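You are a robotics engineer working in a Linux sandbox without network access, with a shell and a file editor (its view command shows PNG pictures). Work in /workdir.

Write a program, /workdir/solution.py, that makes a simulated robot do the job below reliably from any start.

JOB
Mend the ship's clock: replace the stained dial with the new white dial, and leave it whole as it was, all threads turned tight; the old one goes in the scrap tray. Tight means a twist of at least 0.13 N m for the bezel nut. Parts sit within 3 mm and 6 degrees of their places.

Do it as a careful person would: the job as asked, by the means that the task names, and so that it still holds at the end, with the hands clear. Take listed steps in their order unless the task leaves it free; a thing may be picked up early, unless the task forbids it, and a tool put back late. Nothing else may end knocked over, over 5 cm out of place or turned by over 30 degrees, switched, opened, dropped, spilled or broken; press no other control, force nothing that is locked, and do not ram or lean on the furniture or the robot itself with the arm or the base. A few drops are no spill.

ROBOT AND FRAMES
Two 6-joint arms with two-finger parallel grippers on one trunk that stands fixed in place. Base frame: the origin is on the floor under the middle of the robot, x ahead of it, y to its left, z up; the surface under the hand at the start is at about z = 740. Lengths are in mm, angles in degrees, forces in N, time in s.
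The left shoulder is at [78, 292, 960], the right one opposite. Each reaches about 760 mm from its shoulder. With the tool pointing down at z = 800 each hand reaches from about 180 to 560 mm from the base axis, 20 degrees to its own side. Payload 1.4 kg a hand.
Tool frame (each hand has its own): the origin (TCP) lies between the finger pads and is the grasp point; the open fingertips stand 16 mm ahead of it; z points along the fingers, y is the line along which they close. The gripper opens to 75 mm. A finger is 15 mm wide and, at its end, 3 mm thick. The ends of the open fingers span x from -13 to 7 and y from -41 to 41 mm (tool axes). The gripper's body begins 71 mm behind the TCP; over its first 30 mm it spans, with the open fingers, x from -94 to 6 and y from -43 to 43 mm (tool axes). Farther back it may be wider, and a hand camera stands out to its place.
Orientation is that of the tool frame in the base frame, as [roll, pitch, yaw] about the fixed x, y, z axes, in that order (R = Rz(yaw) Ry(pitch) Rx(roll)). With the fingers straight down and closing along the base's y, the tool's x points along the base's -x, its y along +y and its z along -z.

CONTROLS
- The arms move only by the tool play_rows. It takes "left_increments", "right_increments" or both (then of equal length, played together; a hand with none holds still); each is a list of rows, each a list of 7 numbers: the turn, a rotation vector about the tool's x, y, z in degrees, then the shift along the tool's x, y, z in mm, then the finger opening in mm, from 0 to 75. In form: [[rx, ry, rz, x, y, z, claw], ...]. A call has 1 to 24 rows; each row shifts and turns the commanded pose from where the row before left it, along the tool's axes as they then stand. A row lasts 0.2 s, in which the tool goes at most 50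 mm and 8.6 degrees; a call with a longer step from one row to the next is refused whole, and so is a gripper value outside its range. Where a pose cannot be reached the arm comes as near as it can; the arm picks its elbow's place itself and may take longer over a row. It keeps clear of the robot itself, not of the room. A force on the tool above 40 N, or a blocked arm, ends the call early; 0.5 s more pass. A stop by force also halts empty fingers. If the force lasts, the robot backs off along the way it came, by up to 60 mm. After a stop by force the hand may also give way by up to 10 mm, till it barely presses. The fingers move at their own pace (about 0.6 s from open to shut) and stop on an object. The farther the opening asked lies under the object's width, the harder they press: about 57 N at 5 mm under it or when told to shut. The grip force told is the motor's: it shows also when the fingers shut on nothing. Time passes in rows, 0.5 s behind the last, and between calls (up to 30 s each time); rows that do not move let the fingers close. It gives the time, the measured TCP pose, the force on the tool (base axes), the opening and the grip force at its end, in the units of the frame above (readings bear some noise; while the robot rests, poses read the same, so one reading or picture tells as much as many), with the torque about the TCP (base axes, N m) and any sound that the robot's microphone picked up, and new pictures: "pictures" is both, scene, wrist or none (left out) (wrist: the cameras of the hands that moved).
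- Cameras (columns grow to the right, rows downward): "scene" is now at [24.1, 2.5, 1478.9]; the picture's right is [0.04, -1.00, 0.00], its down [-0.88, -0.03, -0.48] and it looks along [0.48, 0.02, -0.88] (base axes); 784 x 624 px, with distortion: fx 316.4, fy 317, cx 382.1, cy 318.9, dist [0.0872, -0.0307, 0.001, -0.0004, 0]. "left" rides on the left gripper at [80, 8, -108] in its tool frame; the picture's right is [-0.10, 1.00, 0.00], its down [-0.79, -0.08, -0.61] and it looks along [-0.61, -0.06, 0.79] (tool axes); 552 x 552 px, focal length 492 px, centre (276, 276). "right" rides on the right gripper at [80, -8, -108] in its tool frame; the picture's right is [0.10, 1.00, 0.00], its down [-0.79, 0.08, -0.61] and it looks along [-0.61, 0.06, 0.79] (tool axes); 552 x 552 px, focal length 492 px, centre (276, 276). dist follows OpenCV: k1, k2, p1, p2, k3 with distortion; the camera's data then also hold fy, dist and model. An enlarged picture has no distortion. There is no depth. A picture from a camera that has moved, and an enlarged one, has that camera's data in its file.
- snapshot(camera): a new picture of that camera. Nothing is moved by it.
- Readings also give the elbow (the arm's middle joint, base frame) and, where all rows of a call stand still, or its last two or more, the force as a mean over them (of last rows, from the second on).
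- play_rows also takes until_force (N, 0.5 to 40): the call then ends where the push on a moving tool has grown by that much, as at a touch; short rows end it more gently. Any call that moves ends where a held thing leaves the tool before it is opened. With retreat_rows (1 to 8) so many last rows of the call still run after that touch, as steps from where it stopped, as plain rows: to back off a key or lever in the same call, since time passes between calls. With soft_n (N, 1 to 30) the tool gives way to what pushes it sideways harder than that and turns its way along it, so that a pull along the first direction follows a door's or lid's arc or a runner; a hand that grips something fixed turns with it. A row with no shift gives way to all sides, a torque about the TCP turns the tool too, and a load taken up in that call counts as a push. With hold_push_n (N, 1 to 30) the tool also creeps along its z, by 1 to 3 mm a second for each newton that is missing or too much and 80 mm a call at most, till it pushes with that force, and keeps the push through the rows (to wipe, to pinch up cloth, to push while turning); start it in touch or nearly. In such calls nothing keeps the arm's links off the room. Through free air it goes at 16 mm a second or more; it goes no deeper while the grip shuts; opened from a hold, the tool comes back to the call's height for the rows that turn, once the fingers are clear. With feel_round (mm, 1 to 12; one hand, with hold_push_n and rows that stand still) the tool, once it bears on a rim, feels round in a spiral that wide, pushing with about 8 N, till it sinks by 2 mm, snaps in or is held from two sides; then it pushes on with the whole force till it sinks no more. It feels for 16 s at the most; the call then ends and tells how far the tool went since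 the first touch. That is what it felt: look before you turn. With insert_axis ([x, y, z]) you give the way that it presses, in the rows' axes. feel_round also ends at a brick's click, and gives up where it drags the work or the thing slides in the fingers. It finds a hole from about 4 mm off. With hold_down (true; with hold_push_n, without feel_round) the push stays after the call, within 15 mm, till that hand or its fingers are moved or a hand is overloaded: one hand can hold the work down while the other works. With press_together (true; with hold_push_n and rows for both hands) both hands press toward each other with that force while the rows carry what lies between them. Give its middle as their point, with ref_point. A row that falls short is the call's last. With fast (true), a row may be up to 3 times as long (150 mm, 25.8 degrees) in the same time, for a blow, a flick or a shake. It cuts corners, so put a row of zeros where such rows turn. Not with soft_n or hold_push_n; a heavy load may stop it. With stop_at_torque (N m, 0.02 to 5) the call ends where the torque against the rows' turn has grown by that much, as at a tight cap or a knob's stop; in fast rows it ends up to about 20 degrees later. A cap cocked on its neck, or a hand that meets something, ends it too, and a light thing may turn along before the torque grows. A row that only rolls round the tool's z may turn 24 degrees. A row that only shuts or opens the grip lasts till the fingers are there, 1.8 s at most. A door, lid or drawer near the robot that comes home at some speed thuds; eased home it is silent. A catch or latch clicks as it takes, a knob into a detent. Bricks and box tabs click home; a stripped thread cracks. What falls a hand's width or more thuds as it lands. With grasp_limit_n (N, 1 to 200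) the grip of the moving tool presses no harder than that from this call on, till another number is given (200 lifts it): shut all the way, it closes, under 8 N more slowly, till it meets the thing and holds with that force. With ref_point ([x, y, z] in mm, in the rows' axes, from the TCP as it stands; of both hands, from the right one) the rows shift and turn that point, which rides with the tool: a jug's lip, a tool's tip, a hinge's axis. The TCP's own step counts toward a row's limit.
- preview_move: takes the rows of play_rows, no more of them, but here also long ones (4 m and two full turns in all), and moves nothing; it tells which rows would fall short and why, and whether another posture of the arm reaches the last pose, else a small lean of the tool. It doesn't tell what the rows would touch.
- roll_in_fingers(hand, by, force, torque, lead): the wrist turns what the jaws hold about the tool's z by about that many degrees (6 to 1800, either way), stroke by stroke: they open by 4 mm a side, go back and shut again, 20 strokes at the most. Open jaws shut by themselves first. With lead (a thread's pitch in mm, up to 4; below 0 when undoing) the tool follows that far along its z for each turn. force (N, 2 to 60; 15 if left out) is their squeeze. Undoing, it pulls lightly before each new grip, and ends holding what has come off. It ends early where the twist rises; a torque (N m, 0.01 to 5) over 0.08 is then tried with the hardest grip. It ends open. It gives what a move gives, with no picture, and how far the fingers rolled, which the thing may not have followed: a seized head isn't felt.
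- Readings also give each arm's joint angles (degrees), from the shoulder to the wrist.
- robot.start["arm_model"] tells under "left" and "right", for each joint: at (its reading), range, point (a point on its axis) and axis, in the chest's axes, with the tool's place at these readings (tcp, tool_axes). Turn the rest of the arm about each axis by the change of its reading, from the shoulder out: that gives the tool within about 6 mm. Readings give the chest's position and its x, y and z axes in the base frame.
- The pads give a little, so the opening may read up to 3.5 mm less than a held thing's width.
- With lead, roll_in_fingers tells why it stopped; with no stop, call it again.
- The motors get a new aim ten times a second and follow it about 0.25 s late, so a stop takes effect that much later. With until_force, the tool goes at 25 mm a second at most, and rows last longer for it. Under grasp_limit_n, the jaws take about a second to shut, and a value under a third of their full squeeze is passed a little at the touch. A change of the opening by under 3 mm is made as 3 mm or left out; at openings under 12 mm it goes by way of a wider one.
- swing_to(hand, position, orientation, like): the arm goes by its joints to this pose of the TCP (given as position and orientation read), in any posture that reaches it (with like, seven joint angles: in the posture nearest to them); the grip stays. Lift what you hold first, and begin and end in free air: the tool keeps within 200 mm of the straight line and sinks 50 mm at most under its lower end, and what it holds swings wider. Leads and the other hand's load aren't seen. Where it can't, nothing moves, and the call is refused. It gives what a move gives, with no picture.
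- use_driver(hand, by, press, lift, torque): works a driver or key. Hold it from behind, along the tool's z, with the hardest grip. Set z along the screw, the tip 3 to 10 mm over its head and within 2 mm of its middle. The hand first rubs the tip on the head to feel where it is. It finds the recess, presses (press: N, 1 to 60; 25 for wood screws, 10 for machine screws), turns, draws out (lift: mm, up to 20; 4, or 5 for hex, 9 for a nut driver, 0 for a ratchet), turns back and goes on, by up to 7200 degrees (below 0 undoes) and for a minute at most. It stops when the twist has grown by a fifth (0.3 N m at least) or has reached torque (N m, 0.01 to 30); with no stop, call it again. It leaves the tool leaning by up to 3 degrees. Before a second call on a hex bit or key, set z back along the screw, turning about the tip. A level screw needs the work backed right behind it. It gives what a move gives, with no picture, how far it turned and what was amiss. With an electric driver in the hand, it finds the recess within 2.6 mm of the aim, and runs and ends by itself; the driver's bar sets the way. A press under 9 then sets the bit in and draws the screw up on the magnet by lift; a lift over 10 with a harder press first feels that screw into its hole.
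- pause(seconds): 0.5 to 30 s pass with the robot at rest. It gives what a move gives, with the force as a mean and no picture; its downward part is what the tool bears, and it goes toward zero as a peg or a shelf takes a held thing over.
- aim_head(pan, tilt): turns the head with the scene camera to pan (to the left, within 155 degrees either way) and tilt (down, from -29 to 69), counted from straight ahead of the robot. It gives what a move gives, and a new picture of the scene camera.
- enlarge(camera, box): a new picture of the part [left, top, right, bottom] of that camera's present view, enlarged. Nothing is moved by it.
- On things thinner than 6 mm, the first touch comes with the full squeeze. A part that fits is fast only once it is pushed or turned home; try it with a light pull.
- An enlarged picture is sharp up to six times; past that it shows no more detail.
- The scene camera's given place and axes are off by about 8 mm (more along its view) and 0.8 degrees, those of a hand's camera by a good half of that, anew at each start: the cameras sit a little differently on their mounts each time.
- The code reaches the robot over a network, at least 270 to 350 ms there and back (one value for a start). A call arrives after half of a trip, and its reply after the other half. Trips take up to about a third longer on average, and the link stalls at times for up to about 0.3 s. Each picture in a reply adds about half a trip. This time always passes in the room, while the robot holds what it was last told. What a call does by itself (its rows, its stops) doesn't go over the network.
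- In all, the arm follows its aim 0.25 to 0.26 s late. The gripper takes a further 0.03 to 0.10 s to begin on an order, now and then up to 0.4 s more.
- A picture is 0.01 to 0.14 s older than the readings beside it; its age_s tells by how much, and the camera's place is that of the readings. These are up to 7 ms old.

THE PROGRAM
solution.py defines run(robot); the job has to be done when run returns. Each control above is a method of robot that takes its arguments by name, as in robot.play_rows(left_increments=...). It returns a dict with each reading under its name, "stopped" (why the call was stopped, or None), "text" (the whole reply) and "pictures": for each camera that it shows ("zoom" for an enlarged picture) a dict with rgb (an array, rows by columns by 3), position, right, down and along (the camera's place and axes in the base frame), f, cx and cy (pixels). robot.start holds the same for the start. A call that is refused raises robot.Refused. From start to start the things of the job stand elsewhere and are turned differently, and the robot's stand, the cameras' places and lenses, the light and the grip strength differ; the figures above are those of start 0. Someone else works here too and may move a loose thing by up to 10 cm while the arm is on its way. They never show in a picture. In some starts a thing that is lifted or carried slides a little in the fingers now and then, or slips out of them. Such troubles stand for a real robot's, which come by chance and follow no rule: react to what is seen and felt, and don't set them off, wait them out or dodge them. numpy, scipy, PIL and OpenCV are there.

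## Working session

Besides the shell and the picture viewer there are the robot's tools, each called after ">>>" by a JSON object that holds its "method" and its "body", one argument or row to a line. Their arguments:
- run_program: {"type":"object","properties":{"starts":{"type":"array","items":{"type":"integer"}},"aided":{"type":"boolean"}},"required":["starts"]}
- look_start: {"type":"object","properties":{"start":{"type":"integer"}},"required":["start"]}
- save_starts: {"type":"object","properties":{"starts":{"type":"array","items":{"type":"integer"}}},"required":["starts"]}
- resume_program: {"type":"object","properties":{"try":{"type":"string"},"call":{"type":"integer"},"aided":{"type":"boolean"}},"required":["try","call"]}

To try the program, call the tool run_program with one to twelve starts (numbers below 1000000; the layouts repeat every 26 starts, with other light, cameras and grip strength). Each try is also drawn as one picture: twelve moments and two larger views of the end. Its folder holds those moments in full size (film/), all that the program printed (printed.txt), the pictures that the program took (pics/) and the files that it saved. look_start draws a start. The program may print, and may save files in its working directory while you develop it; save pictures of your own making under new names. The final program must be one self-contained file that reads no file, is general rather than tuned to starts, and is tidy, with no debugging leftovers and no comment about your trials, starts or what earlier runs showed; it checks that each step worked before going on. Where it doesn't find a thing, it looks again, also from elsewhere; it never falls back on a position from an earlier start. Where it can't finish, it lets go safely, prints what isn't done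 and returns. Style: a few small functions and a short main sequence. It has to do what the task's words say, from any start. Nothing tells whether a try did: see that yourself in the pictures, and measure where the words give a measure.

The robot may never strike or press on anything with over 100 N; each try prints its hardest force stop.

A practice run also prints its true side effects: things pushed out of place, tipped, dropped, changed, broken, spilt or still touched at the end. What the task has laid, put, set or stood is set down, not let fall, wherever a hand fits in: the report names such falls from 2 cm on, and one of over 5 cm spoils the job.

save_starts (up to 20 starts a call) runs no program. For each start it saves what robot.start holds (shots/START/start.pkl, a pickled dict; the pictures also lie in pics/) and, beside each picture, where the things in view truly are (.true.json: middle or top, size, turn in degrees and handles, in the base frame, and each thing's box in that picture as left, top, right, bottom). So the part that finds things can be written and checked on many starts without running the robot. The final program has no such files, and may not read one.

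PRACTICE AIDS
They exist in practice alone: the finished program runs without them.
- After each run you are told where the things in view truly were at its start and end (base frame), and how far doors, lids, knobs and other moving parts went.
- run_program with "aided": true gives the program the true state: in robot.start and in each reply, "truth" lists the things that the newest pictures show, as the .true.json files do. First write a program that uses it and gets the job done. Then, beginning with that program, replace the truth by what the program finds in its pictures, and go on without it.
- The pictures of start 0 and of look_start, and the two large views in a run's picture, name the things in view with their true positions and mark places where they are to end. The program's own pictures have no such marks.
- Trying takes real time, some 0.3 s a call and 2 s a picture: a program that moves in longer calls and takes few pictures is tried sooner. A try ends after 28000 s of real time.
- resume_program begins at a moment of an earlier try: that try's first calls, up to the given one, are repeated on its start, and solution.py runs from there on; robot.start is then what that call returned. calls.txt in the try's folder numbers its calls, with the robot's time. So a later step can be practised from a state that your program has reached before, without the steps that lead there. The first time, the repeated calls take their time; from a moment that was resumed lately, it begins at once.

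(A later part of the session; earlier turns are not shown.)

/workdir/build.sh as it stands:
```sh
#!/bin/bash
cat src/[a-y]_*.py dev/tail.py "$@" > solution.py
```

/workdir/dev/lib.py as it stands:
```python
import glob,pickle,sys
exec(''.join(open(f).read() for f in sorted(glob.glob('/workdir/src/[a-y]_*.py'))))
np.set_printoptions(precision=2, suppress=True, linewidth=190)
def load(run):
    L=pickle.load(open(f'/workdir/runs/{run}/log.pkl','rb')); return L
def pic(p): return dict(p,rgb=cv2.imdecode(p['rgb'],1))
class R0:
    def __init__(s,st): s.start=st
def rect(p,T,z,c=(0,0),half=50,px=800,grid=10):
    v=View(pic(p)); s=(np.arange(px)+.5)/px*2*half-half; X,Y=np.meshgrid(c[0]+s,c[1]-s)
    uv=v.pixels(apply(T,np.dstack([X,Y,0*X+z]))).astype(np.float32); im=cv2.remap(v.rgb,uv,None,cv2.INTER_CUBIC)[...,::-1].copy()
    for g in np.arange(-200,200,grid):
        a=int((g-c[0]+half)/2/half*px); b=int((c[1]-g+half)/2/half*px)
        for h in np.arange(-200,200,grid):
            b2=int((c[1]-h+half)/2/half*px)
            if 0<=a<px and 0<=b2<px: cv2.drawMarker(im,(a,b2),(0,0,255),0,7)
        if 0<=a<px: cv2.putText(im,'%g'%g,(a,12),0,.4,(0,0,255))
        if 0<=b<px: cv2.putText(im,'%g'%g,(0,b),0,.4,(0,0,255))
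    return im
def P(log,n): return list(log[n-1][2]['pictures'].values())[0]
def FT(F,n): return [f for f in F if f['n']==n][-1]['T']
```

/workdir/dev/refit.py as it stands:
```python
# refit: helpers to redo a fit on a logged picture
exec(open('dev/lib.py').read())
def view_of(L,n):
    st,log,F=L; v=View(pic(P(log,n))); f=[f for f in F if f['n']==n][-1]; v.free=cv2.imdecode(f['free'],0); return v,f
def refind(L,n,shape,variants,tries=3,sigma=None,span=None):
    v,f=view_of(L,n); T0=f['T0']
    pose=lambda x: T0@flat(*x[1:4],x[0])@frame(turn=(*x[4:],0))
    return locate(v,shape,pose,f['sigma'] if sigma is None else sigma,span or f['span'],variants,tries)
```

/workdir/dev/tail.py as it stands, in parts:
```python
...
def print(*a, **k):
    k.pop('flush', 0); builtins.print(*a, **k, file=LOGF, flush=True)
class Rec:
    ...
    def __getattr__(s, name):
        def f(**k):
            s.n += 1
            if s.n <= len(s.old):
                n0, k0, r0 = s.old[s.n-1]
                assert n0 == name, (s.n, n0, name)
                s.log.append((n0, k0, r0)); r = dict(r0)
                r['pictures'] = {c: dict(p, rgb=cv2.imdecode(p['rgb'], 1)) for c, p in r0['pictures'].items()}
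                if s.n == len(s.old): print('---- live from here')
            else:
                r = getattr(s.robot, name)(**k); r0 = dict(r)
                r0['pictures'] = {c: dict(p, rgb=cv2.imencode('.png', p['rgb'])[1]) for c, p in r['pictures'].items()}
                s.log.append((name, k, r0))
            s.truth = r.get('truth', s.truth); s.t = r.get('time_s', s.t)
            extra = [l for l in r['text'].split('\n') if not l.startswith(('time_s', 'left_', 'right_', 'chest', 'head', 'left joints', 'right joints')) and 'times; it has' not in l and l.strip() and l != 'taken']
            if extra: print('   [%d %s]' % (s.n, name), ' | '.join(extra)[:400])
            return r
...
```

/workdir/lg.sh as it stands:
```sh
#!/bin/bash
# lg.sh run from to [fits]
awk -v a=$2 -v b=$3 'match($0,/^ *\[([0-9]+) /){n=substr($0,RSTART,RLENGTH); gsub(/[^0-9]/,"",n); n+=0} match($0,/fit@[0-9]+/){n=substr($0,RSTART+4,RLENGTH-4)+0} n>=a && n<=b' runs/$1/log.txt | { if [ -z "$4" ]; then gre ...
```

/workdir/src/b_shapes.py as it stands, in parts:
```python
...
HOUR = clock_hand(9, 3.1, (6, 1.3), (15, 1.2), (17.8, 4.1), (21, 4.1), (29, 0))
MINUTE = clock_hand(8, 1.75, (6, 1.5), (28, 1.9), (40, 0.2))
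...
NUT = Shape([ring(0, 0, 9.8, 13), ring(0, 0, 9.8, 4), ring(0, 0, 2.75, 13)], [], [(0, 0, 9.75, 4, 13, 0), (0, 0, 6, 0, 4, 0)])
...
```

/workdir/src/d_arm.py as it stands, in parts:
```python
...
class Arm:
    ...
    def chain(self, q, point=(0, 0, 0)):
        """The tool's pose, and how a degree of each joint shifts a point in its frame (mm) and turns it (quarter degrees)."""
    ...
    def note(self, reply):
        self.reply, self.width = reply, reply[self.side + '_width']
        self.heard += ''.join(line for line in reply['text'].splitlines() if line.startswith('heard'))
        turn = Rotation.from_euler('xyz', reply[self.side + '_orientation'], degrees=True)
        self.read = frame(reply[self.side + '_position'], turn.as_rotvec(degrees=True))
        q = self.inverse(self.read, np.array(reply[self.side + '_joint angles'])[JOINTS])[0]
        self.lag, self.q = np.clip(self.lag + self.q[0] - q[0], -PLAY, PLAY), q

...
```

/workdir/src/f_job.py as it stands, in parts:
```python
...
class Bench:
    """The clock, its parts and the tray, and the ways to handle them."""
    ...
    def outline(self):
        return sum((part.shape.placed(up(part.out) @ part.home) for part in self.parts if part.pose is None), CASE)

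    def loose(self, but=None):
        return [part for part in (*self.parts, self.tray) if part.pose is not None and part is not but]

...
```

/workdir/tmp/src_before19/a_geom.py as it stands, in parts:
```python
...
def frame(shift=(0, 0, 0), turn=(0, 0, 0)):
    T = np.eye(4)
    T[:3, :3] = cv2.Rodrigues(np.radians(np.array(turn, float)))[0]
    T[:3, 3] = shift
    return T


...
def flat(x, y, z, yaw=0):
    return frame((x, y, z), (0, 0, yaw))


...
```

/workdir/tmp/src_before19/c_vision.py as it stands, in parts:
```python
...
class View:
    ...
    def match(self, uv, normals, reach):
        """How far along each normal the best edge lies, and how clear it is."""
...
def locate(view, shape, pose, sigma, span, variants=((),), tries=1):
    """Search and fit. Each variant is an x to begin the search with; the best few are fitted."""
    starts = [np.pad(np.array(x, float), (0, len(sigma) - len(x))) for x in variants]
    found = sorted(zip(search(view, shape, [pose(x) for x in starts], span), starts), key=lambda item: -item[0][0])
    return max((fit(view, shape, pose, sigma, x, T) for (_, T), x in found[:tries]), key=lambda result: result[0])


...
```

View /workdir/tmp/a.png

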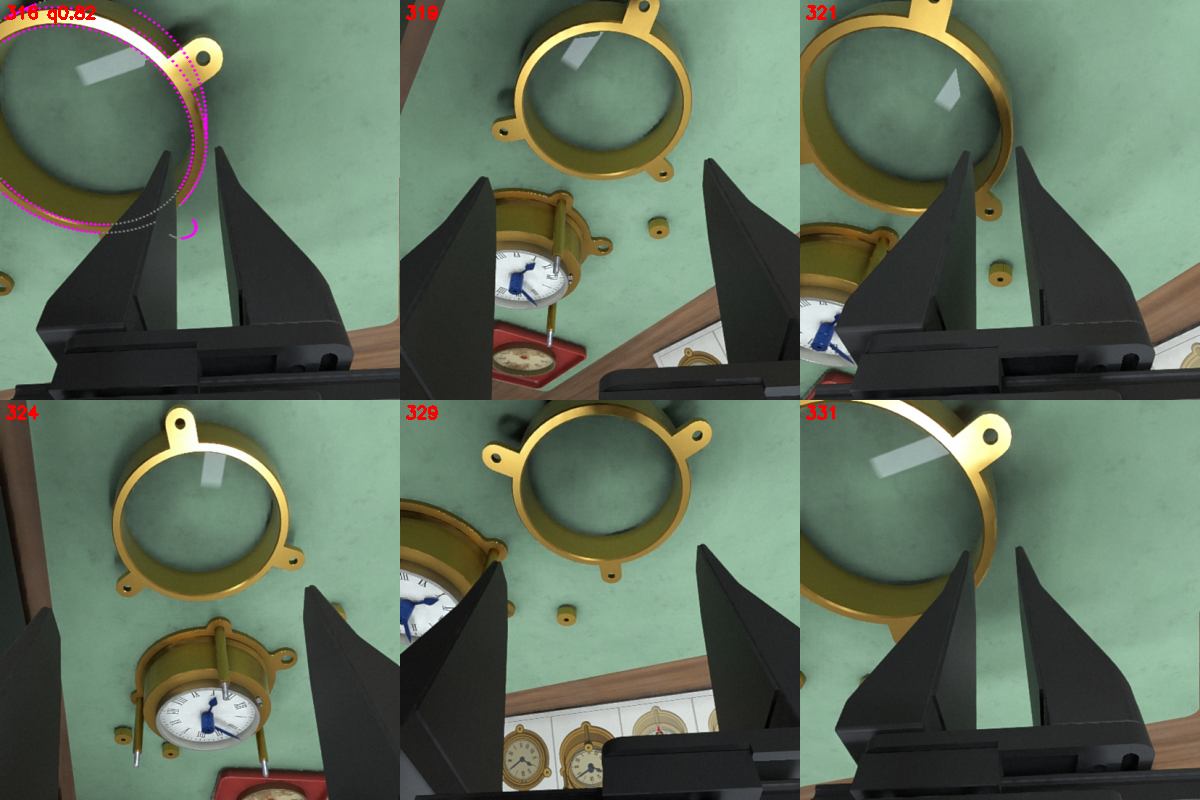

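```bash
cd /workdir && cat > dev/bias.py <<'E'
exec(open('dev/refit.py').read())
import re
def regrad(v,mode):
    if mode==0: return
    light=cv2.GaussianBlur(v.rgb.astype(np.float32),(0,0),0.8)+20
    level=cv2.GaussianBlur(light,(0,0),mode)
    M=np.array([[1/3,1/3,1/3],[2,-2,0],[.75,.75,-1.5]],np.float32)
    v.gx,v.gy=((cv2.Sobel(light,cv2.CV_32F,*d)/8/level)@M.T for d in((1,0),(0,1)))
SH={'hour':HOUR,'minute':MINUTE,'bezel nut':NUT}
res={}
for run in sys.argv[1:]:
    L=load(run); st,log,F=L; prev=''
    for l in open(f'runs/{run}/log.txt'):
        m=re.match(r'\[(\d+) .*?\] gauge (hour|minute|bezel nut).* -> (\S+)',l)
        if not m or m[3]=='None' or float(m[3])>3: continue
        n=int(m[1]); row=[]
        for mode in (0,5,12):
            v,f=view_of(L,n); regrad(v,mode); T0=f['T0']
            pose=lambda x: T0@flat(*x[1:4],x[0])@frame(turn=(*x[4:],0))
            q,x=locate(v,SH[m[2]],pose,[20,10,10,10,.3,.3],4,[(a,) for a in (range(-12,13,4) if m[2]!='bezel nut' else [0])],3)
            row+= [q,x[3]]
        res.setdefault(m[2],[]).append((run[4:],n,row))
for k,v in res.items():
    print(k, 'mean',np.mean([r[2] for r in v],0),'sd',np.std([r[2] for r in v],0))
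    for r in v: print('  ',r[0],r[1],np.array(r[2]))
E
python dev/bias.py 020_start0 020_start8 020_start11 020_start3 020_start6 020_start16
```

```text
Traceback (most recent call last):
  File "/workdir/dev/bias.py", line 18, in <module>
    v,f=view_of(L,n); regrad(v,mode); T0=f['T0']
        ~~~~~~~^^^^^
  File "<string>", line 4, in view_of
  File "<string>", line 20, in P
IndexError: list index out of range
```

```bash
cd /workdir && python - <<'E'
s=open('dev/tail.py').read()
s=s.replace("                r = getattr(s.robot, name)(**k); r0 = dict(r)\n","                try: r = getattr(s.robot, name)(**k); r0 = dict(r)\n                except s.Refused as e: print('   [%d REFUSED] %s' % (s.n, e)); s.n -= 1; raise\n")
open('dev/tail.py','w').write(s)
E
sed -i "s/        n=int(m\[1\]); row=\[\]/        n=int(m[1]); row=[]\n        if run=='020_start11' and n>316: continue/" dev/bias.py; python dev/bias.py 020_start0 020_start8 020_start11 020_start3 020_start6 020_start16
```

```text
hour mean [ 0.81 -0.28  0.83  0.19  0.85 -0.07] sd [0.07 0.61 0.05 0.7  0.03 0.51]
   start0 234 [ 0.9  -0.22  0.91  0.02  0.87  0.05]
   start8 157 [ 0.84  0.42  0.82  1.02  0.86 -0.15]
   start11 282 [ 0.81 -1.36  0.8  -1.1   0.8  -1.12]
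   start3 272 [0.71 0.01 0.77 0.88 0.82 0.06]
   start6 286 [ 0.73 -0.77  0.8  -0.09  0.85  0.18]
   start16 312 [0.89 0.23 0.89 0.42 0.9  0.54]
minute mean [ 0.86 -0.26  0.88  0.85  0.87  1.4 ] sd [0.04 1.91 0.03 1.77 0.04 1.67]
   start0 262 [ 0.87 -1.53  0.9   0.43  0.91  1.48]
   start11 154 [ 0.84 -1.95  0.83  0.13  0.83  1.73]
   start11 314 [ 0.86 -1.52  0.87 -0.14  0.85  0.09]
   start3 422 [ 0.77 -2.42  0.86 -1.95  0.85 -1.32]
   start6 351 [0.9  0.25 0.93 0.87 0.94 1.14]
   start16 160 [0.86 2.8  0.86 3.52 0.81 3.54]
   start16 184 [0.89 2.69 0.89 3.67 0.85 4.14]
   start16 358 [ 0.91 -0.4   0.91  0.24  0.9   0.4 ]
bezel nut mean [0.82 1.83 0.79 2.18 0.78 2.26] sd [0.02 0.5  0.01 0.46 0.02 0.46]
   start0 352 [0.8  1.78 0.79 1.93 0.79 2.04]
   start0 407 [0.8  1.97 0.78 2.25 0.78 2.33]
   start0 459 [0.81 1.82 0.78 2.22 0.8  2.29]
   start6 446 [0.8  1.86 0.8  2.13 0.8  2.18]
   start6 509 [0.81 2.05 0.77 2.54 0.76 2.63]
   start6 595 [0.78 1.94 0.77 2.06 0.76 2.12]
   start16 481 [0.84 1.14 0.78 1.57 0.77 1.64]
   start16 532 [0.87 1.04 0.81 1.71 0.8  1.81]
   start16 584 [0.82 2.86 0.79 3.22 0.77 3.29]
```

```bash
cd /workdir && cat > dev/slides.py <<'E'
exec(open('dev/lib.py').read())
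import re
for run in sorted(sum((glob.glob('runs/'+a+'*') for a in sys.argv[1:]),[])):
    try: st,log,F=load(run[5:])
    except Exception: continue
    ev=[]
    for l in open(run+'/log.txt'):
        m=re.match(r'\[(\d+) .*?\] (take|comes_off) (\w+ ?\w*)',l)
        if m: ev.append((int(m[1]),m[3]))
    last=0; out=[]
    for f in F:
        if len(f['x'])==6 and f['sigma'][1]==2:
            e=[e for e in ev if e[0]<f['n']]
            if not e: continue
            first=e[-1][0]>last; last=f['n']; x=f['x']
            if not first and (abs(x[1:4]).max()>1.2 or abs(x[4:]).max()>1.8 or f['q']<.6) or first and (abs(x[3])>1.5 or abs(x[4:]).max()>2.5): out.append('%d%s %s q%.2f %s'%(f['n'],'*'*first,e[-1][1][:9],f['q'],x.round(1)))
    print(run[5:],' | '.join(out))
E
python dev/slides.py 020
```

```text
020_start0 195 white dia q0.60 [-0.   0.1 -0.2  0.1 -0.1 -0.1] | 366 bezel nut q0.56 [ 0.   0.1  0.   0.1 -0.  -0.1] | 419 bezel nut q0.59 [-0.  -0.1 -0.2 -0.1 -0.  -0.1]
020_start11 372 bezel rel q0.72 [ 0.  -0.2 -0.  -1.3  0.   1. ] | 376 bezel rel q0.74 [-1.  -1.2 -0.5  0.6 -1.1  1.7] | 385 bezel rel q0.56 [ 0.3  0.5 -0.1  0.1 -0.4  0. ]
020_start16 
020_start3 116* bezel rel q0.75 [ 0.8 -0.7  1.3 -3.6  2.5  1. ] | 535 bezel rel q0.65 [-0.1  0.1 -0.   1.6 -0.9 -0. ]
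020_start6 
020_start8 111* bezel rel q0.91 [ 1.2  0.4  1.5 -1.5  1.3  0.6] | 170 hour hand q0.52 [ 0.1 -0.   0.   0.2  0.1  0.5]
```

```bash
cd /workdir && W=100 ./lg.sh 020_start6 214 251; W=100 ./lg.sh 020_start3 208 233; W=100 ./lg.sh 020_start16 393 417;  W=100 ./lg.sh 020_start16 329 350
```

```text
[214] hover white dial rel[0.96 -0.37 20.5 0.4 -0.1 0.03] h=20.8 tip [229.03 61.03 67.27] head -43.7
[215] lower rows 4 [-0.55 -0.51 13.16 0.18 -0.05 0.09] h=13.3 F [-0.5, -1.1, -0.3]
[216] lower rows 4 [-1.25 -0.12 5.69 0.18 -0.05 0.04] h=5.8 F [-0.7, -0.9, 0.1]
[217] lower rows 4 [-2.24 0.58 2.24 0.35 0.32 0.02] h=2.5 F [-3.2, -2.5, 2.2]
[221] lower rows 27 [-2. 1.34 2.02 0.24 0.3 -0.14] h=2.3 F [-0.5, -0.4, 2.8]
[225] lower rows 27 [-1.48 1.75 2.01 0.52 0.44 0.23] h=2.4 F [0.6, 0.3, 2.4]
[229] lower rows 27 [-1.69 0.65 1.67 0.64 0.56 0.28] h=2.2 F [-2.8, -4.0, 2.2]
[233] lower rows 27 [-0.74 2.66 2.47 1. 0.96 0.2 ] h=3.3 F [-1.2, -1.9, 3.6]
[237] lower rows 27 [-0.89 2.41 2.44 1.02 1.2 -0.16] h=3.4 F [-3.3, -5.5, 3.0]
[241] lower rows 27 [-1.44 1.57 2.87 1.03 1.49 -0.21] h=4.1 F [-3.6, -5.7, 2.1]
[245] lower rows 27 [-0.26 1.47 1.3 1.11 1.4 -0.26] h=2.5 F [-0.9, -1.2, 2.9]
[247] lower white dial rel[0.35 0.11 -0.28 -0.2 0.44 -0.48] h=0.1 tip [229.65 61.87 45.87] head -45.
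[249] release white dial
[251] gauge white dial -> 0.9250200234405341 tip [229.79 57.82 63.21] head -45.2 z [-1.49 -1.81] aim
[251] DONE [('clock case', [272, 100, 783], -96, 0), ('white dial', [269, 100, 789], -96, 0)] [263.4
[251] STEP 8 install hour hand
[208] hover white dial rel[0.08 0.75 20.31 0.2 0.05 0. ] h=20.5 tip [431.06 8.05 69.07] head -124.7 
[209] lower rows 4 [1.18 0.62 17.91 0.16 -0.45 0.04] h=18.3 F [-1.0, -1.3, -0.1]
[213] lower rows 27 [-0.53 2.54 12.54 0.16 -0.34 -0.04] h=12.8 F [1.1, -0.7, -0.2]
[214] lower rows 4 [1.86 2.4 11.75 0.13 -0.85 -0. ] h=12.5 F [-0.1, -1.2, -0.8]
[218] lower rows 27 [-1.66 3.05 5.36 0.21 -0.12 0.02] h=5.5 F [-1.7, 2.0, -0.5]
[219] lower rows 4 [1.03 2.3 4.24 0.21 -0.82 0.01] h=4.9 F [0.2, 0.1, -0.9]
[223] lower rows 27 [1.5 0.87 2.81 0.2 -0.72 0.1 ] h=3.4 F [6.5, -5.9, -0.4]
[227] lower rows 27 [-0.05 0.47 0.33 0.12 -0.74 0.28] h=1.0 F [3.4, -3.6, 0.4]
[229] lower white dial rel[0.19 0.11 0.23 0.54 -0.57 0.17] h=0.7 tip [430.47 7.55 48.96] head -124.4
[231] release white dial
[233] gauge white dial -> 1.0153779057696695 tip [430.46 8.81 59.69] head -124.4 z [0.89 -0.57] aim-
[233] DONE [('clock case', [390, 44, 783], -43, 0), ('white dial', [388, 41, 789], -43, 0)] [391.42 
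[233] STEP 8 install hour hand
[393] hover bezel rel[0.5 -0.41 19.69 0.17 0.03 0.29] h=19.8 tip [442.24 99.99 88.5 ] head 58.8 z [0
[394] lower rows 4 [1.72 1.3 18.29 0.51 -0.14 -0.21] h=18.7 F [0.5, -0.8, -2.5]
[398] lower rows 27 [0.75 0.04 15.78 0.19 0.12 -0.25] h=15.9 F [-1.8, 0.8, -2.3]
[402] lower rows 27 [0.44 -0.17 12.16 0.04 -0.07 0.19] h=12.2 F [1.4, -0.8, -2.4]
[406] lower rows 27 [-0.34 -0.57 6.04 0.01 -0.13 -0.15] h=6.1 F [-7.7, 1.5, -3.4]
[407] lower rows 4 [-0.38 -0.38 5.45 0.02 -0.13 -0.02] h=5.6 F [-0.3, 0.5, -1.6]
[411] lower rows 27 [0.53 -0.33 1.75 0.1 -0.15 -0.12] h=1.9 F [1.4, -0.4, -2.7]
[413] lower bezel rel[0.18 -0.21 1.68 0.15 -0.19 -0.07] h=1.8 tip [442.83 100.67 70.27] head 58.3 z 
[415] release bezel
[417] gauge bezel -> 0.6055828884054499 tip [440.87 101. 88.85] head 58.5 z [1.01 -1.36] aim-read [2
[417] DONE [('clock case', [494, 72, 783], -94, 0), ('glazed bezel', [478, 73, 800], -94, 0), ('beze
[417] STEP 11 screw_on bezel nut
[329] hover minute hand rel[0.04 0.83 11.21 -0.12 -0.49 -0.08] h=11.4 tip [492.04 74.53 69.06] head 
[330] lower rows 4 [0.21 2.35 5.7 0.46 -0.72 -0.16] h=6.0 F [0.6, -0.1, 2.0]
[331] lower rows 4 [0.18 2.32 5.5 0.46 -0.72 -0.15] h=5.8 F [2.0, -1.3, 4.1]
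[335] lower rows 27 [0.81 1.33 5.63 0.66 -0.77 -0.33] h=6.0 F [0.8, -0.4, 5.0]
[339] lower rows 27 [-0.13 3.01 5.54 0.93 -0.78 -0.01] h=5.9 F [-6.6, 3.9, 1.8]
[343] lower rows 27 [0. 2.87 6.49 1.25 -0.82 -0.08] h=6.8 F [-4.7, 2.2, 1.8]
[347] lower rows 27 [0.32 -0.85 3.3 0.92 -1.01 0.02] h=3.7 F [8.4, -3.9, 2.2]
[349] lower minute hand rel[-0.15 -0.52 2.45 0.82 -0.71 0.4 ] h=2.8 tip [491.12 73.34 59.6 ] head -6
[350] press rows 4 [-0.02 -0.62 0.97 0.9 -0.92 0.35] h=1.4 F [-2.1, 1.0, 4.6]
```

```bash
cd /workdir && cat >> dev/refit.py <<'E'

def bench_at(run,L,n):
    st,log,F=L; S=pickle.load(open(f'runs/{run}/states.pkl','rb')); k=max(x for x in S if x<n); S=S[k][1]
    b=Bench(R0(st))
    for p,(p.pose,p.out) in zip((*b.parts,b.tray),S['parts']): pass
    vars(b).update(S['b'])
    for a,d in zip(b.arms,S['arms']):
        vars(a).update(d)
        for name,kw,r in log[k:n]:
            if a.side+'_increments' in kw: a.note(r)
    return b
E
cat > dev/w1.py <<'E'
exec(open('dev/refit.py').read())
import time
run='020_start8'; L=load(run); b=bench_at(run,L,182); arm=b.arms[1]; v,f=view_of(L,182); shape=b.outline()
def T(loose,drift,span,variants,tries):
    t=time.time(); place=b.clock
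    q,x=locate(v,shape,lambda x: inv(arm.pose(x[3:])@arm.mount)@place@flat(x[1],x[2],0,x[0]),[loose[1],loose[0],loose[0]]+[drift]*6,span,variants,tries)
    print(loose,drift,span,len(variants),'q%.2f'%q,x,'%.1fs'%(time.time()-t))
T((.3,.2),.3,6,((),),1)
T((.3,.2),1,12,((),),1)
T((5,5),1,20,[(a,) for a in range(-24,25,4)],3)
T((5,5),1,20,[(a,0,0,0,s,0,-s) for a in range(-24,25,4) for s in (-1,0,1)],3)
T((5,5),.5,20,[(a,0,0,0,s,0,-s) for a in range(-24,25,4) for s in (-1,0,1)],3)
T((10,10),.7,20,[(a,0,0,0,s,0,-s) for a in range(-24,25,3) for s in (-1,0,1)],3)
print(arm.chain(arm.q)[1])
E
python dev/w1.py
```

```text
(0.3, 0.2) 0.3 6 1 q0.47 [ 0.07  0.04 -0.11 -0.22 -0.08 -0.43 -0.47  0.04  0.04] 0.1s
(0.3, 0.2) 1 12 1 q0.46 [ 0.03  0.02 -0.03 -0.11  0.07 -0.64 -0.41  0.24  0.42] 0.1s
(5, 5) 1 20 13 q0.54 [ 1.09  1.12 -2.35  0.03  0.27 -0.22 -0.46  0.28 -0.08] 0.3s
(5, 5) 1 20 39 q0.88 [-1.35  0.94 -2.65  0.03  0.35 -0.21 -0.49  0.16 -0.18] 0.5s
(5, 5) 0.5 20 39 q0.88 [-1.51  1.17 -3.19  0.01  0.29 -0.12 -0.47  0.11 -0.05] 0.4s
(10, 10) 0.7 20 51 q0.88 [-1.54  1.25 -3.09  0.01  0.29 -0.11 -0.5   0.14 -0.03] 0.5s
[[-6.47 -1.12 -2.41 -2.26  2.47 -0.76]
 [ 4.57 -1.75 -3.77 -3.53 -1.56 -0.08]
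 [ 0.   -7.57 -3.63  0.76  0.36  0.04]
 [ 0.   -3.37 -3.37 -3.37 -2.15 -0.23]
 [ 0.    2.16  2.16  2.16 -3.37 -0.04]
 [ 4.    0.   -0.   -0.    0.15 -3.99]]
```

```bash
cd /workdir; cat src/a_geom.py src/b_shapes.py src/c_vision.py
```

```text
"""Mend the ship's clock: take it apart, change the dial and build it up again.

The arms' readings are off by millimetres and degrees, so every part is found by fitting its
outline to a hand camera's picture, and each such fit also corrects the joint angles of that arm.
Poses are 4 x 4 matrices in the base frame; lengths are in mm, angles in degrees.
"""
import cv2
import numpy as np
from numpy.linalg import inv, norm
from scipy.ndimage import maximum_filter1d
from scipy.optimize import lsq_linear
from scipy.spatial.transform import Rotation

TABLE = 740.0
TIP = 16.0  # the fingertips stand this far ahead of the TCP


class Trouble(Exception):
    """A step has not worked."""


# ---------------------------------------------------------------- poses

def frame(shift=(0, 0, 0), turn=(0, 0, 0)):
    T = np.eye(4)
    T[:3, :3] = cv2.Rodrigues(np.radians(np.array(turn, float)))[0]
    T[:3, 3] = shift
    return T


def unframe(T):
    return np.r_[T[:3, 3], Rotation.from_matrix(T[:3, :3]).as_rotvec(degrees=True)]


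def flat(x, y, z, yaw=0):
    return frame((x, y, z), (0, 0, yaw))


def up(height):
    return frame((0, 0, height))


def apply(T, points):
    return np.asarray(points) @ T[:3, :3].T + T[:3, 3]


def bearing(vector):
    return np.degrees(np.arctan2(vector[1], vector[0]))


def yaw_of(T):
    return bearing(T[:3, 0])


def tilt_of(T):
    return np.degrees(np.arccos(np.clip(T[2, 2], -1, 1)))


def wrap(angle):
    return (angle + 180) % 360 - 180


def polar(radius, angle):
    return radius * np.array([np.cos(np.radians(angle)), np.sin(np.radians(angle))])


def tips_at(point, heading, lean=0):
    """The tool pose with the fingertips at point, the camera facing heading and the fingers leaning that way."""
    return flat(*point, heading) @ frame(turn=(0, 180 - lean, 0)) @ up(-TIP)


def heading_of(tool):
    return bearing(tool[:3, 1]) - 90


# ---------------------------------------------------------------- the parts' shapes

def ring(x, y, radius, z, start=0, sweep=360):
    """Edge points (place and direction) on a level circle."""
    count = int(max(40, 2.5 * radius) * sweep / 360 + 1)
    cos, sin = polar(1, start + sweep * (np.arange(count) + 0.5) / count)
    return np.c_[x + radius * cos, y + radius * sin, np.full(count, z), -sin, cos, 0 * cos]


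def path(*corners, gap=2.0):
    """Edge points on straight lines from corner to corner."""
    pieces = []
    for a, b in zip(np.array(corners, float), np.array(corners[1:], float)):
        count = int(norm(b - a) / gap + 1)
        pieces.append(np.c_[a + np.outer((np.arange(count) + 0.5) / count, b - a), np.tile((b - a) / norm(b - a), (count, 1))])
    return np.vstack(pieces)


class Shape:
    """Edges, upright cylinders (x, y, radius, low, high) whose sides show, and tubes (with a bore) that hide edges."""

    def __init__(self, edges, sides=(), tubes=()):
        self.edges, self.sides, self.tubes = np.vstack(edges), list(sides), list(tubes)
        self.middle = self.edges[:, :3].mean(0)

    def __add__(self, other):
        return Shape([self.edges, other.edges], self.sides + other.sides, self.tubes + other.tubes)

    def placed(self, T):
        def shifted(x, y, radius, low, high, *bore):
            x, y, z = apply(T, (x, y, 0))
            return (x, y, radius, low + z, high + z, *bore)
        edges = np.c_[apply(T, self.edges[:, :3]), self.edges[:, 3:] @ T[:3, :3].T]
        return Shape([edges], [shifted(*s) for s in self.sides], [shifted(*t) for t in self.tubes])

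    def behind(self, other):
        return Shape([self.edges], self.sides, self.tubes + other.tubes)

    def holds(self, points, margin):
        """Which points lie in the tubes, widened by margin."""
        inside = np.zeros(points.shape[:-1], bool)
        for x, y, radius, low, high, bore in self.tubes:
            off = (points[..., 0] - x) ** 2 + (points[..., 1] - y) ** 2
            inside |= ((off < (radius + margin) ** 2) & (off >= (bore and max(0, bore - margin)) ** 2)
                       & (points[..., 2] > low - 0.01) & (points[..., 2] < high - 0.3))
        return inside

    def seen(self, T):
        """The edge points that a camera sees, if T is the shape's pose in its frame."""
        eye, edges = inv(T)[:3, 3], [self.edges]
        for x, y, radius, low, high in self.sides:
            away = eye[:2] - (x, y)
            for sign in (-1, 1):
                foot = polar(radius, bearing(away) + sign * np.degrees(np.arccos(min(1, radius / norm(away))))) + (x, y)
                edges.append(path((*foot, low), (*foot, high), gap=np.clip((high - low) / 8, 0.7, 3)))
        edges = np.vstack(edges)
        rays = eye - edges[:, :3]
        rays = edges[:, None, :3] + (rays / norm(rays, axis=1)[:, None])[:, None] * np.r_[0:16:0.8, 16:110:2.5][:, None]
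        return edges[~self.holds(rays, -0.3).any(1)]


def fingers(opening):
    """The outline of both fingers in the tool frame."""
    one = np.vstack([path((6.85, 2.26, 16.1), (6.7, 7.4, -11.55), (6.5, 16.55, -32.85)),
                     path((4.7, 0.13, 15.7), (-4.4, 0.18, 15.7), (-16.7, 0.14, 1.95), (-26.4, 0.72, -9)),
                     path((5.96, 0.08, 15.5), (6.4, 2.3, 16.07), gap=0.6)]) + [0, opening / 2, 0, 0, 0, 0]
    return Shape([one, one * [1, -1, 1, 1, -1, 1]])


FINGER_HULLS = (np.array([(6.4, 0, 16), (6.9, 2.3, 16.1), (-4.4, 0, 16), (6.7, 7.4, -11.5), (8, 0, -11.5), (-27, 0, -9)]),
                np.array([(6.7, 7.4, -11.5), (8, 0, -11.5), (-27, 0, -9), (6.5, 34, -70), (10, 0, -70), (-72, 0, -70)]))
PALM = np.array([(6, -70, -58), (6, 70, -58), (6, -70, -110), (6, 70, -110)])


def hand_points(opening):
    """Points all over the fingers, the body, the camera and its line of sight, in the tool frame."""
    points = [(x, side * (opening / 2 + y), TIP - h) for h in range(0, 110, 5) for x in np.arange(7, -8 - 0.9 * h, -6)
              for y in (0, 2.5 + 0.3 * h) for side in (-1, 1)]
    points += [(x, y, -80) for x in range(20, 111, 15) for y in (-30, 0, 30)]
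    return np.array(points + [(80 * k, 0, TIP - 124 * k) for k in np.arange(0.2, 1, 0.05)])


def clock_hand(height, bore, *blade):
    """A hand along x: its hub, and a blade with these corners (length, half width)."""
    outline = [path(*[(x, side * y, 1.2) for x, y in blade], gap=0.8) for side in (-1, 1)]
    return Shape([ring(0, 0, 6, height - 0.2), ring(0, 0, 6.05, 0.2), ring(0, 0, bore, height), *outline],
                 [(0, 0, 6.05, 1, height)], [(0, 0, 6, 0, height, 0)])


# The clock's frame: origin on the table under the arbor, y towards XII. A part's origin is under its middle.
POST_ANGLES = (30, 150, 270)
POSTS = [polar(71, a) for a in POST_ANGLES]
DOTS = [polar(36, a) for a in (20, 140, 260)] + [(6.5, 18.6), (-16, -6), (15, -18.5)]
CASE = Shape([ring(0, 0, 70.2, 3.8, a + 10, 100) for a in POST_ANGLES]
             + [ring(*p, 11.1, 3.8, a - 80, 160) for p, a in zip(POSTS, POST_ANGLES)]
             + [ring(0, 82.7, 10, 3.8, -30, 240), ring(0, 82.7, 5, 3.8), ring(0, 0, 59.7, 43.9), ring(0, 0, 46, 44.1)]
             + [ring(*p, 3, 44.1)[::2] for p in DOTS] + [ring(*p, 4, 69.8)[::2] for p in POSTS],
             [(0, 0, 60, 10, 43)] + [side for p in POSTS for side in ((*p, 4.05, 8, 68), (*p, 2.45, 72, 85))],
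             [(0, 0, 69.3, 0, 3.5, 0), (0, 0, 59.8, 0, 44, 0), (0, 82.7, 9.5, 0, 3.5, 5.5)]
             + [tube for p in POSTS for tube in ((*p, 4.1, 0, 70, 0), (*p, 2.4, 70, 86, 0))])
DIAL = Shape([ring(0, 0, 48, 11.3), ring(0, 0, 44.9, 10.8), ring(0, 0, 5.25, 1.5)], [],
             [(0, 0, 48, 0, 11, 45), (0, 0, 48, -1.6, 1.5, 5.3)])
HOUR = clock_hand(9, 3.1, (6, 1.3), (15, 1.2), (17.8, 4.1), (21, 4.1), (29, 0))
MINUTE = clock_hand(8, 1.75, (6, 1.5), (28, 1.9), (40, 0.2))
BEZEL = Shape([ring(0, 0, 59.9, 30.7), ring(0, 0, 53.4, 30.8), ring(0, 0, 60.05, 1.2)]
              + [ring(*p, 9, 31.7, a - 90, 180) for p, a in zip(POSTS, POST_ANGLES)], [(0, 0, 60, 2, 30)],
              [(0, 0, 59.8, 0, 30.7, 53.5)] + [(*(k * p), 8.5, 26, 31.5, 0) for p in POSTS for k in (0.88, 1)])
NUT = Shape([ring(0, 0, 9.8, 13), ring(0, 0, 9.8, 4), ring(0, 0, 2.75, 13)], [], [(0, 0, 9.75, 4, 13, 0), (0, 0, 6, 0, 4, 0)])
TRAY = Shape([path((-60, 74.5, 16), (60, 74.5, 16))], [], [(x, 72, 5, 0, 16, 0) for x in range(-72, 72, 9)])
TRAY = sum((TRAY.placed(flat(0, 0, 0, a)) for a in (90, 180, 270)), TRAY)


# ---------------------------------------------------------------- fitting outlines to pictures

class View:
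    """A picture, its colour gradients and the pixels that no finger covers."""

    def __init__(self, picture):
        self.rgb, self.f = picture['rgb'], picture['f']
        self.centre = np.array([picture['cx'], picture['cy']]) - 0.5
        self.camera = frame(picture['position'])
        axes = np.array([picture[k] for k in ('right', 'down', 'along')]).T
        self.camera[:3, :3] = Rotation.from_matrix(axes).as_matrix()
        r, g, b = cv2.split(np.log(cv2.GaussianBlur(self.rgb.astype(np.float32), (0, 0), 0.8) + 20))
        self.colour = np.dstack([(r + g + b) / 3, 2 * (r - g), 0.75 * (r + g - 2 * b)])
        self.gx = cv2.Sobel(self.colour, cv2.CV_32F, 1, 0) / 8
        self.gy = cv2.Sobel(self.colour, cv2.CV_32F, 0, 1) / 8
        self.free = np.ones(self.rgb.shape[:2], np.uint8)

    def pixels(self, points):
        return points[..., :2] / np.maximum(points[..., 2:], 1) * self.f + self.centre

    def cover(self, points, margin):
        """Mark the hull of these points (camera frame) as hidden."""
        hull = cv2.convexHull(np.clip(self.pixels(points), -8000, 8000).round().astype(np.int32))
        cv2.fillConvexPoly(self.free, hull, 0)
        cv2.polylines(self.free, [hull], True, 0, 2 * margin + 1)

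    def shows(self, uv):
        height, width = self.free.shape
        col, row = np.clip(uv, 0, [width - 1, height - 1]).astype(int).T
        return (uv > 3).all(1) & (uv < [width - 4, height - 4]).all(1) & (self.free[row, col] > 0)

    def project(self, T, edges):
        """The pixels of edge points, and the edges' normals in the picture."""
        points = apply(T, edges[:, :3])
        uv = self.pixels(points)
        along = self.pixels(points + 0.1 * edges[:, 3:] @ T[:3, :3].T) - uv
        return uv, along[:, ::-1] * [-1, 1] / (norm(along, axis=1)[:, None] + 1e-9)

    def match(self, uv, normals, reach):
        """How far along each normal the best edge lies, and how clear it is."""
        steps = np.arange(-2 * reach, 2 * reach + 1) / 2
        slope = 0
        for side in (-1.5, 0, 1.5):
            at = (uv + side * normals[:, ::-1] * [1, -1])[:, None] + normals[:, None] * steps[:, None]
            gx, gy = (cv2.remap(g, at.astype(np.float32), None, cv2.INTER_LINEAR) for g in (self.gx, self.gy))
            slope = slope + (gx * normals[:, None, :1] + gy * normals[:, None, 1:]) / 3
        g = norm(slope, axis=2)
        peak = np.pad((g[:, 1:-1] >= g[:, 2:]) & (g[:, 1:-1] > g[:, :-2]), ((0, 0), (1, 1)))
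        k = np.argmax(peak * g / (g + 0.08) * np.exp(-0.5 * (steps / (0.6 * reach)) ** 2), 1).clip(1, len(steps) - 2)
        i = np.arange(len(k))
        a, b, c = g[i, k - 1], g[i, k], g[i, k + 1]
        offset = steps[k] + 0.25 * np.clip((a - c) / np.minimum(a - 2 * b + c, -1e-6), -1, 1)
        return offset, peak[i, k] * b ** 2 / (b ** 2 + 0.03 ** 2)


def search(view, shape, guesses, span):
    """Slide each guessed pose (camera frame) over the picture by up to span mm; returns scores and poses."""
    depth = apply(guesses[0], shape.middle)[2]
    span = span * view.f / depth
    step = int(np.clip(span / 25 + 1.5, 2, 5))
    total = np.sqrt((view.gx ** 2 + view.gy ** 2).sum(2)) + 1e-6
    maps = []
    for cos, sin in polar(1, np.arange(8) * 22.5).T.astype(np.float32):
        g = norm(view.gx * cos + view.gy * sin, axis=2)
        m = cv2.dilate((g / total) ** 6 * g / (g + 0.04), np.ones((2 * step - 1,) * 2))
        maps.append(np.pad(np.where(view.free, cv2.GaussianBlur(m, (0, 0), 0.6 * step), 0.3), 1, constant_values=0.3))
    maps, shifts, found = np.array(maps, np.float32), np.arange(-int(span / step), span / step + 0.1).astype(int) * step, []
    for T in guesses:
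        edges = shape.seen(T)
        uv, normals = view.project(T, edges[::len(edges) // 400 + 1])
        way = np.round(bearing(normals.T) / 22.5).astype(int) % 8
        cols, rows = (np.clip(uv[:, [k]].round().astype(int) + 1 + shifts, 0, maps.shape[2 - k] - 1) for k in (0, 1))
        score = maps[way[:, None, None], rows[:, :, None], cols[:, None, :]].mean(0)
        row, col = np.unravel_index(score.argmax(), score.shape)
        found.append((score.max(), frame(np.array([shifts[col], shifts[row], 0]) * depth / view.f) @ T))
    return found


def fit(view, shape, pose, sigma, x, T):
    """From x and T on, find the x (0 give or take sigma) for which pose(x) lays the shape on the picture's edges.

    Returns the share of the visible outline that has an edge under it, and x.
    """
    prior = np.diag(np.array(sigma, float) ** -2)
    for reach in (0, 0, 8, 6, 4, 3, 2, 2):
        edges = shape.seen(T)
        edges = edges[view.shows(view.project(T, edges)[0])]
        if len(edges) < 12:
            return 0.0, x
        uv, normals = view.project(T, edges)
        offset, weight = view.match(uv, normals, reach) if reach else (0, np.ones(len(uv)))
        here, *moved = (((view.pixels(apply(pose(x + d), edges[:, :3])) - uv) * normals).sum(1)
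                        for d in np.vstack([0 * x, 1e-3 * np.eye(len(x))]))
        J, step = (np.array(moved) - here).T / 1e-3, 0 * x
        for _ in range(6):
            miss = offset - here - J @ step
            w = weight / (1 + (miss / (0.2 * reach + 0.2)) ** 2) ** 2 / 3 if reach else weight
            step = np.linalg.solve(J.T @ (J * w[:, None]) + prior, J.T @ (w * (offset - here)) - prior @ x)
        x = x + step
        T = pose(x)
    return float(np.mean(weight * (abs(miss) < 1.3))), x


def locate(view, shape, pose, sigma, span, variants=((),), tries=1):
    """Search and fit. Each variant is an x to begin the search with; the best few are fitted."""
    starts = [np.pad(np.array(x, float), (0, len(sigma) - len(x))) for x in variants]
    found = sorted(zip(search(view, shape, [pose(x) for x in starts], span), starts), key=lambda item: -item[0][0])
    return max((fit(view, shape, pose, sigma, x, T) for (_, T), x in found[:tries]), key=lambda result: result[0])


def dial_turn(view, T, widest):
    """By how much, up to widest, the dial's numerals and ticks are turned from its pose T (camera frame)."""
    angles = np.arange(1440) / 4

    def ink(radii):
        uv = view.pixels(apply(T, np.array([np.c_[polar(r, angles).T, 0 * angles + 1.5] for r in radii])))
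        light = cv2.remap(view.colour[..., 0], uv.astype(np.float32), None, cv2.INTER_LINEAR).mean(0)
        dark = (maximum_filter1d(light, 90, mode='wrap') - light) * (shown := view.shows(uv.reshape(-1, 2)).reshape(len(radii), -1).all(0))
        return (dark - dark.sum() / max(1, shown.sum())) * shown

    widths = np.array([2.2, 4.4, 6.5, 8.7, 4, 6.2, 8.3, 10.5, 6.2, 4, 6.2, 8.3])
    numerals = (abs(wrap(angles[:, None] - 60 + 30 * np.arange(12))) < 0.8 * widths).any(1)
    turns, dark = np.arange(-widest, widest, 0.25), ink(np.arange(29, 37))
    turn = turns[np.argmax([np.roll(numerals, int(4 * t)) @ dark for t in turns])]
    return turn + np.angle(ink(np.arange(41.3, 43.3, 0.5)) @ np.exp(60j * np.radians(angles - turn)), deg=True) / 60
```

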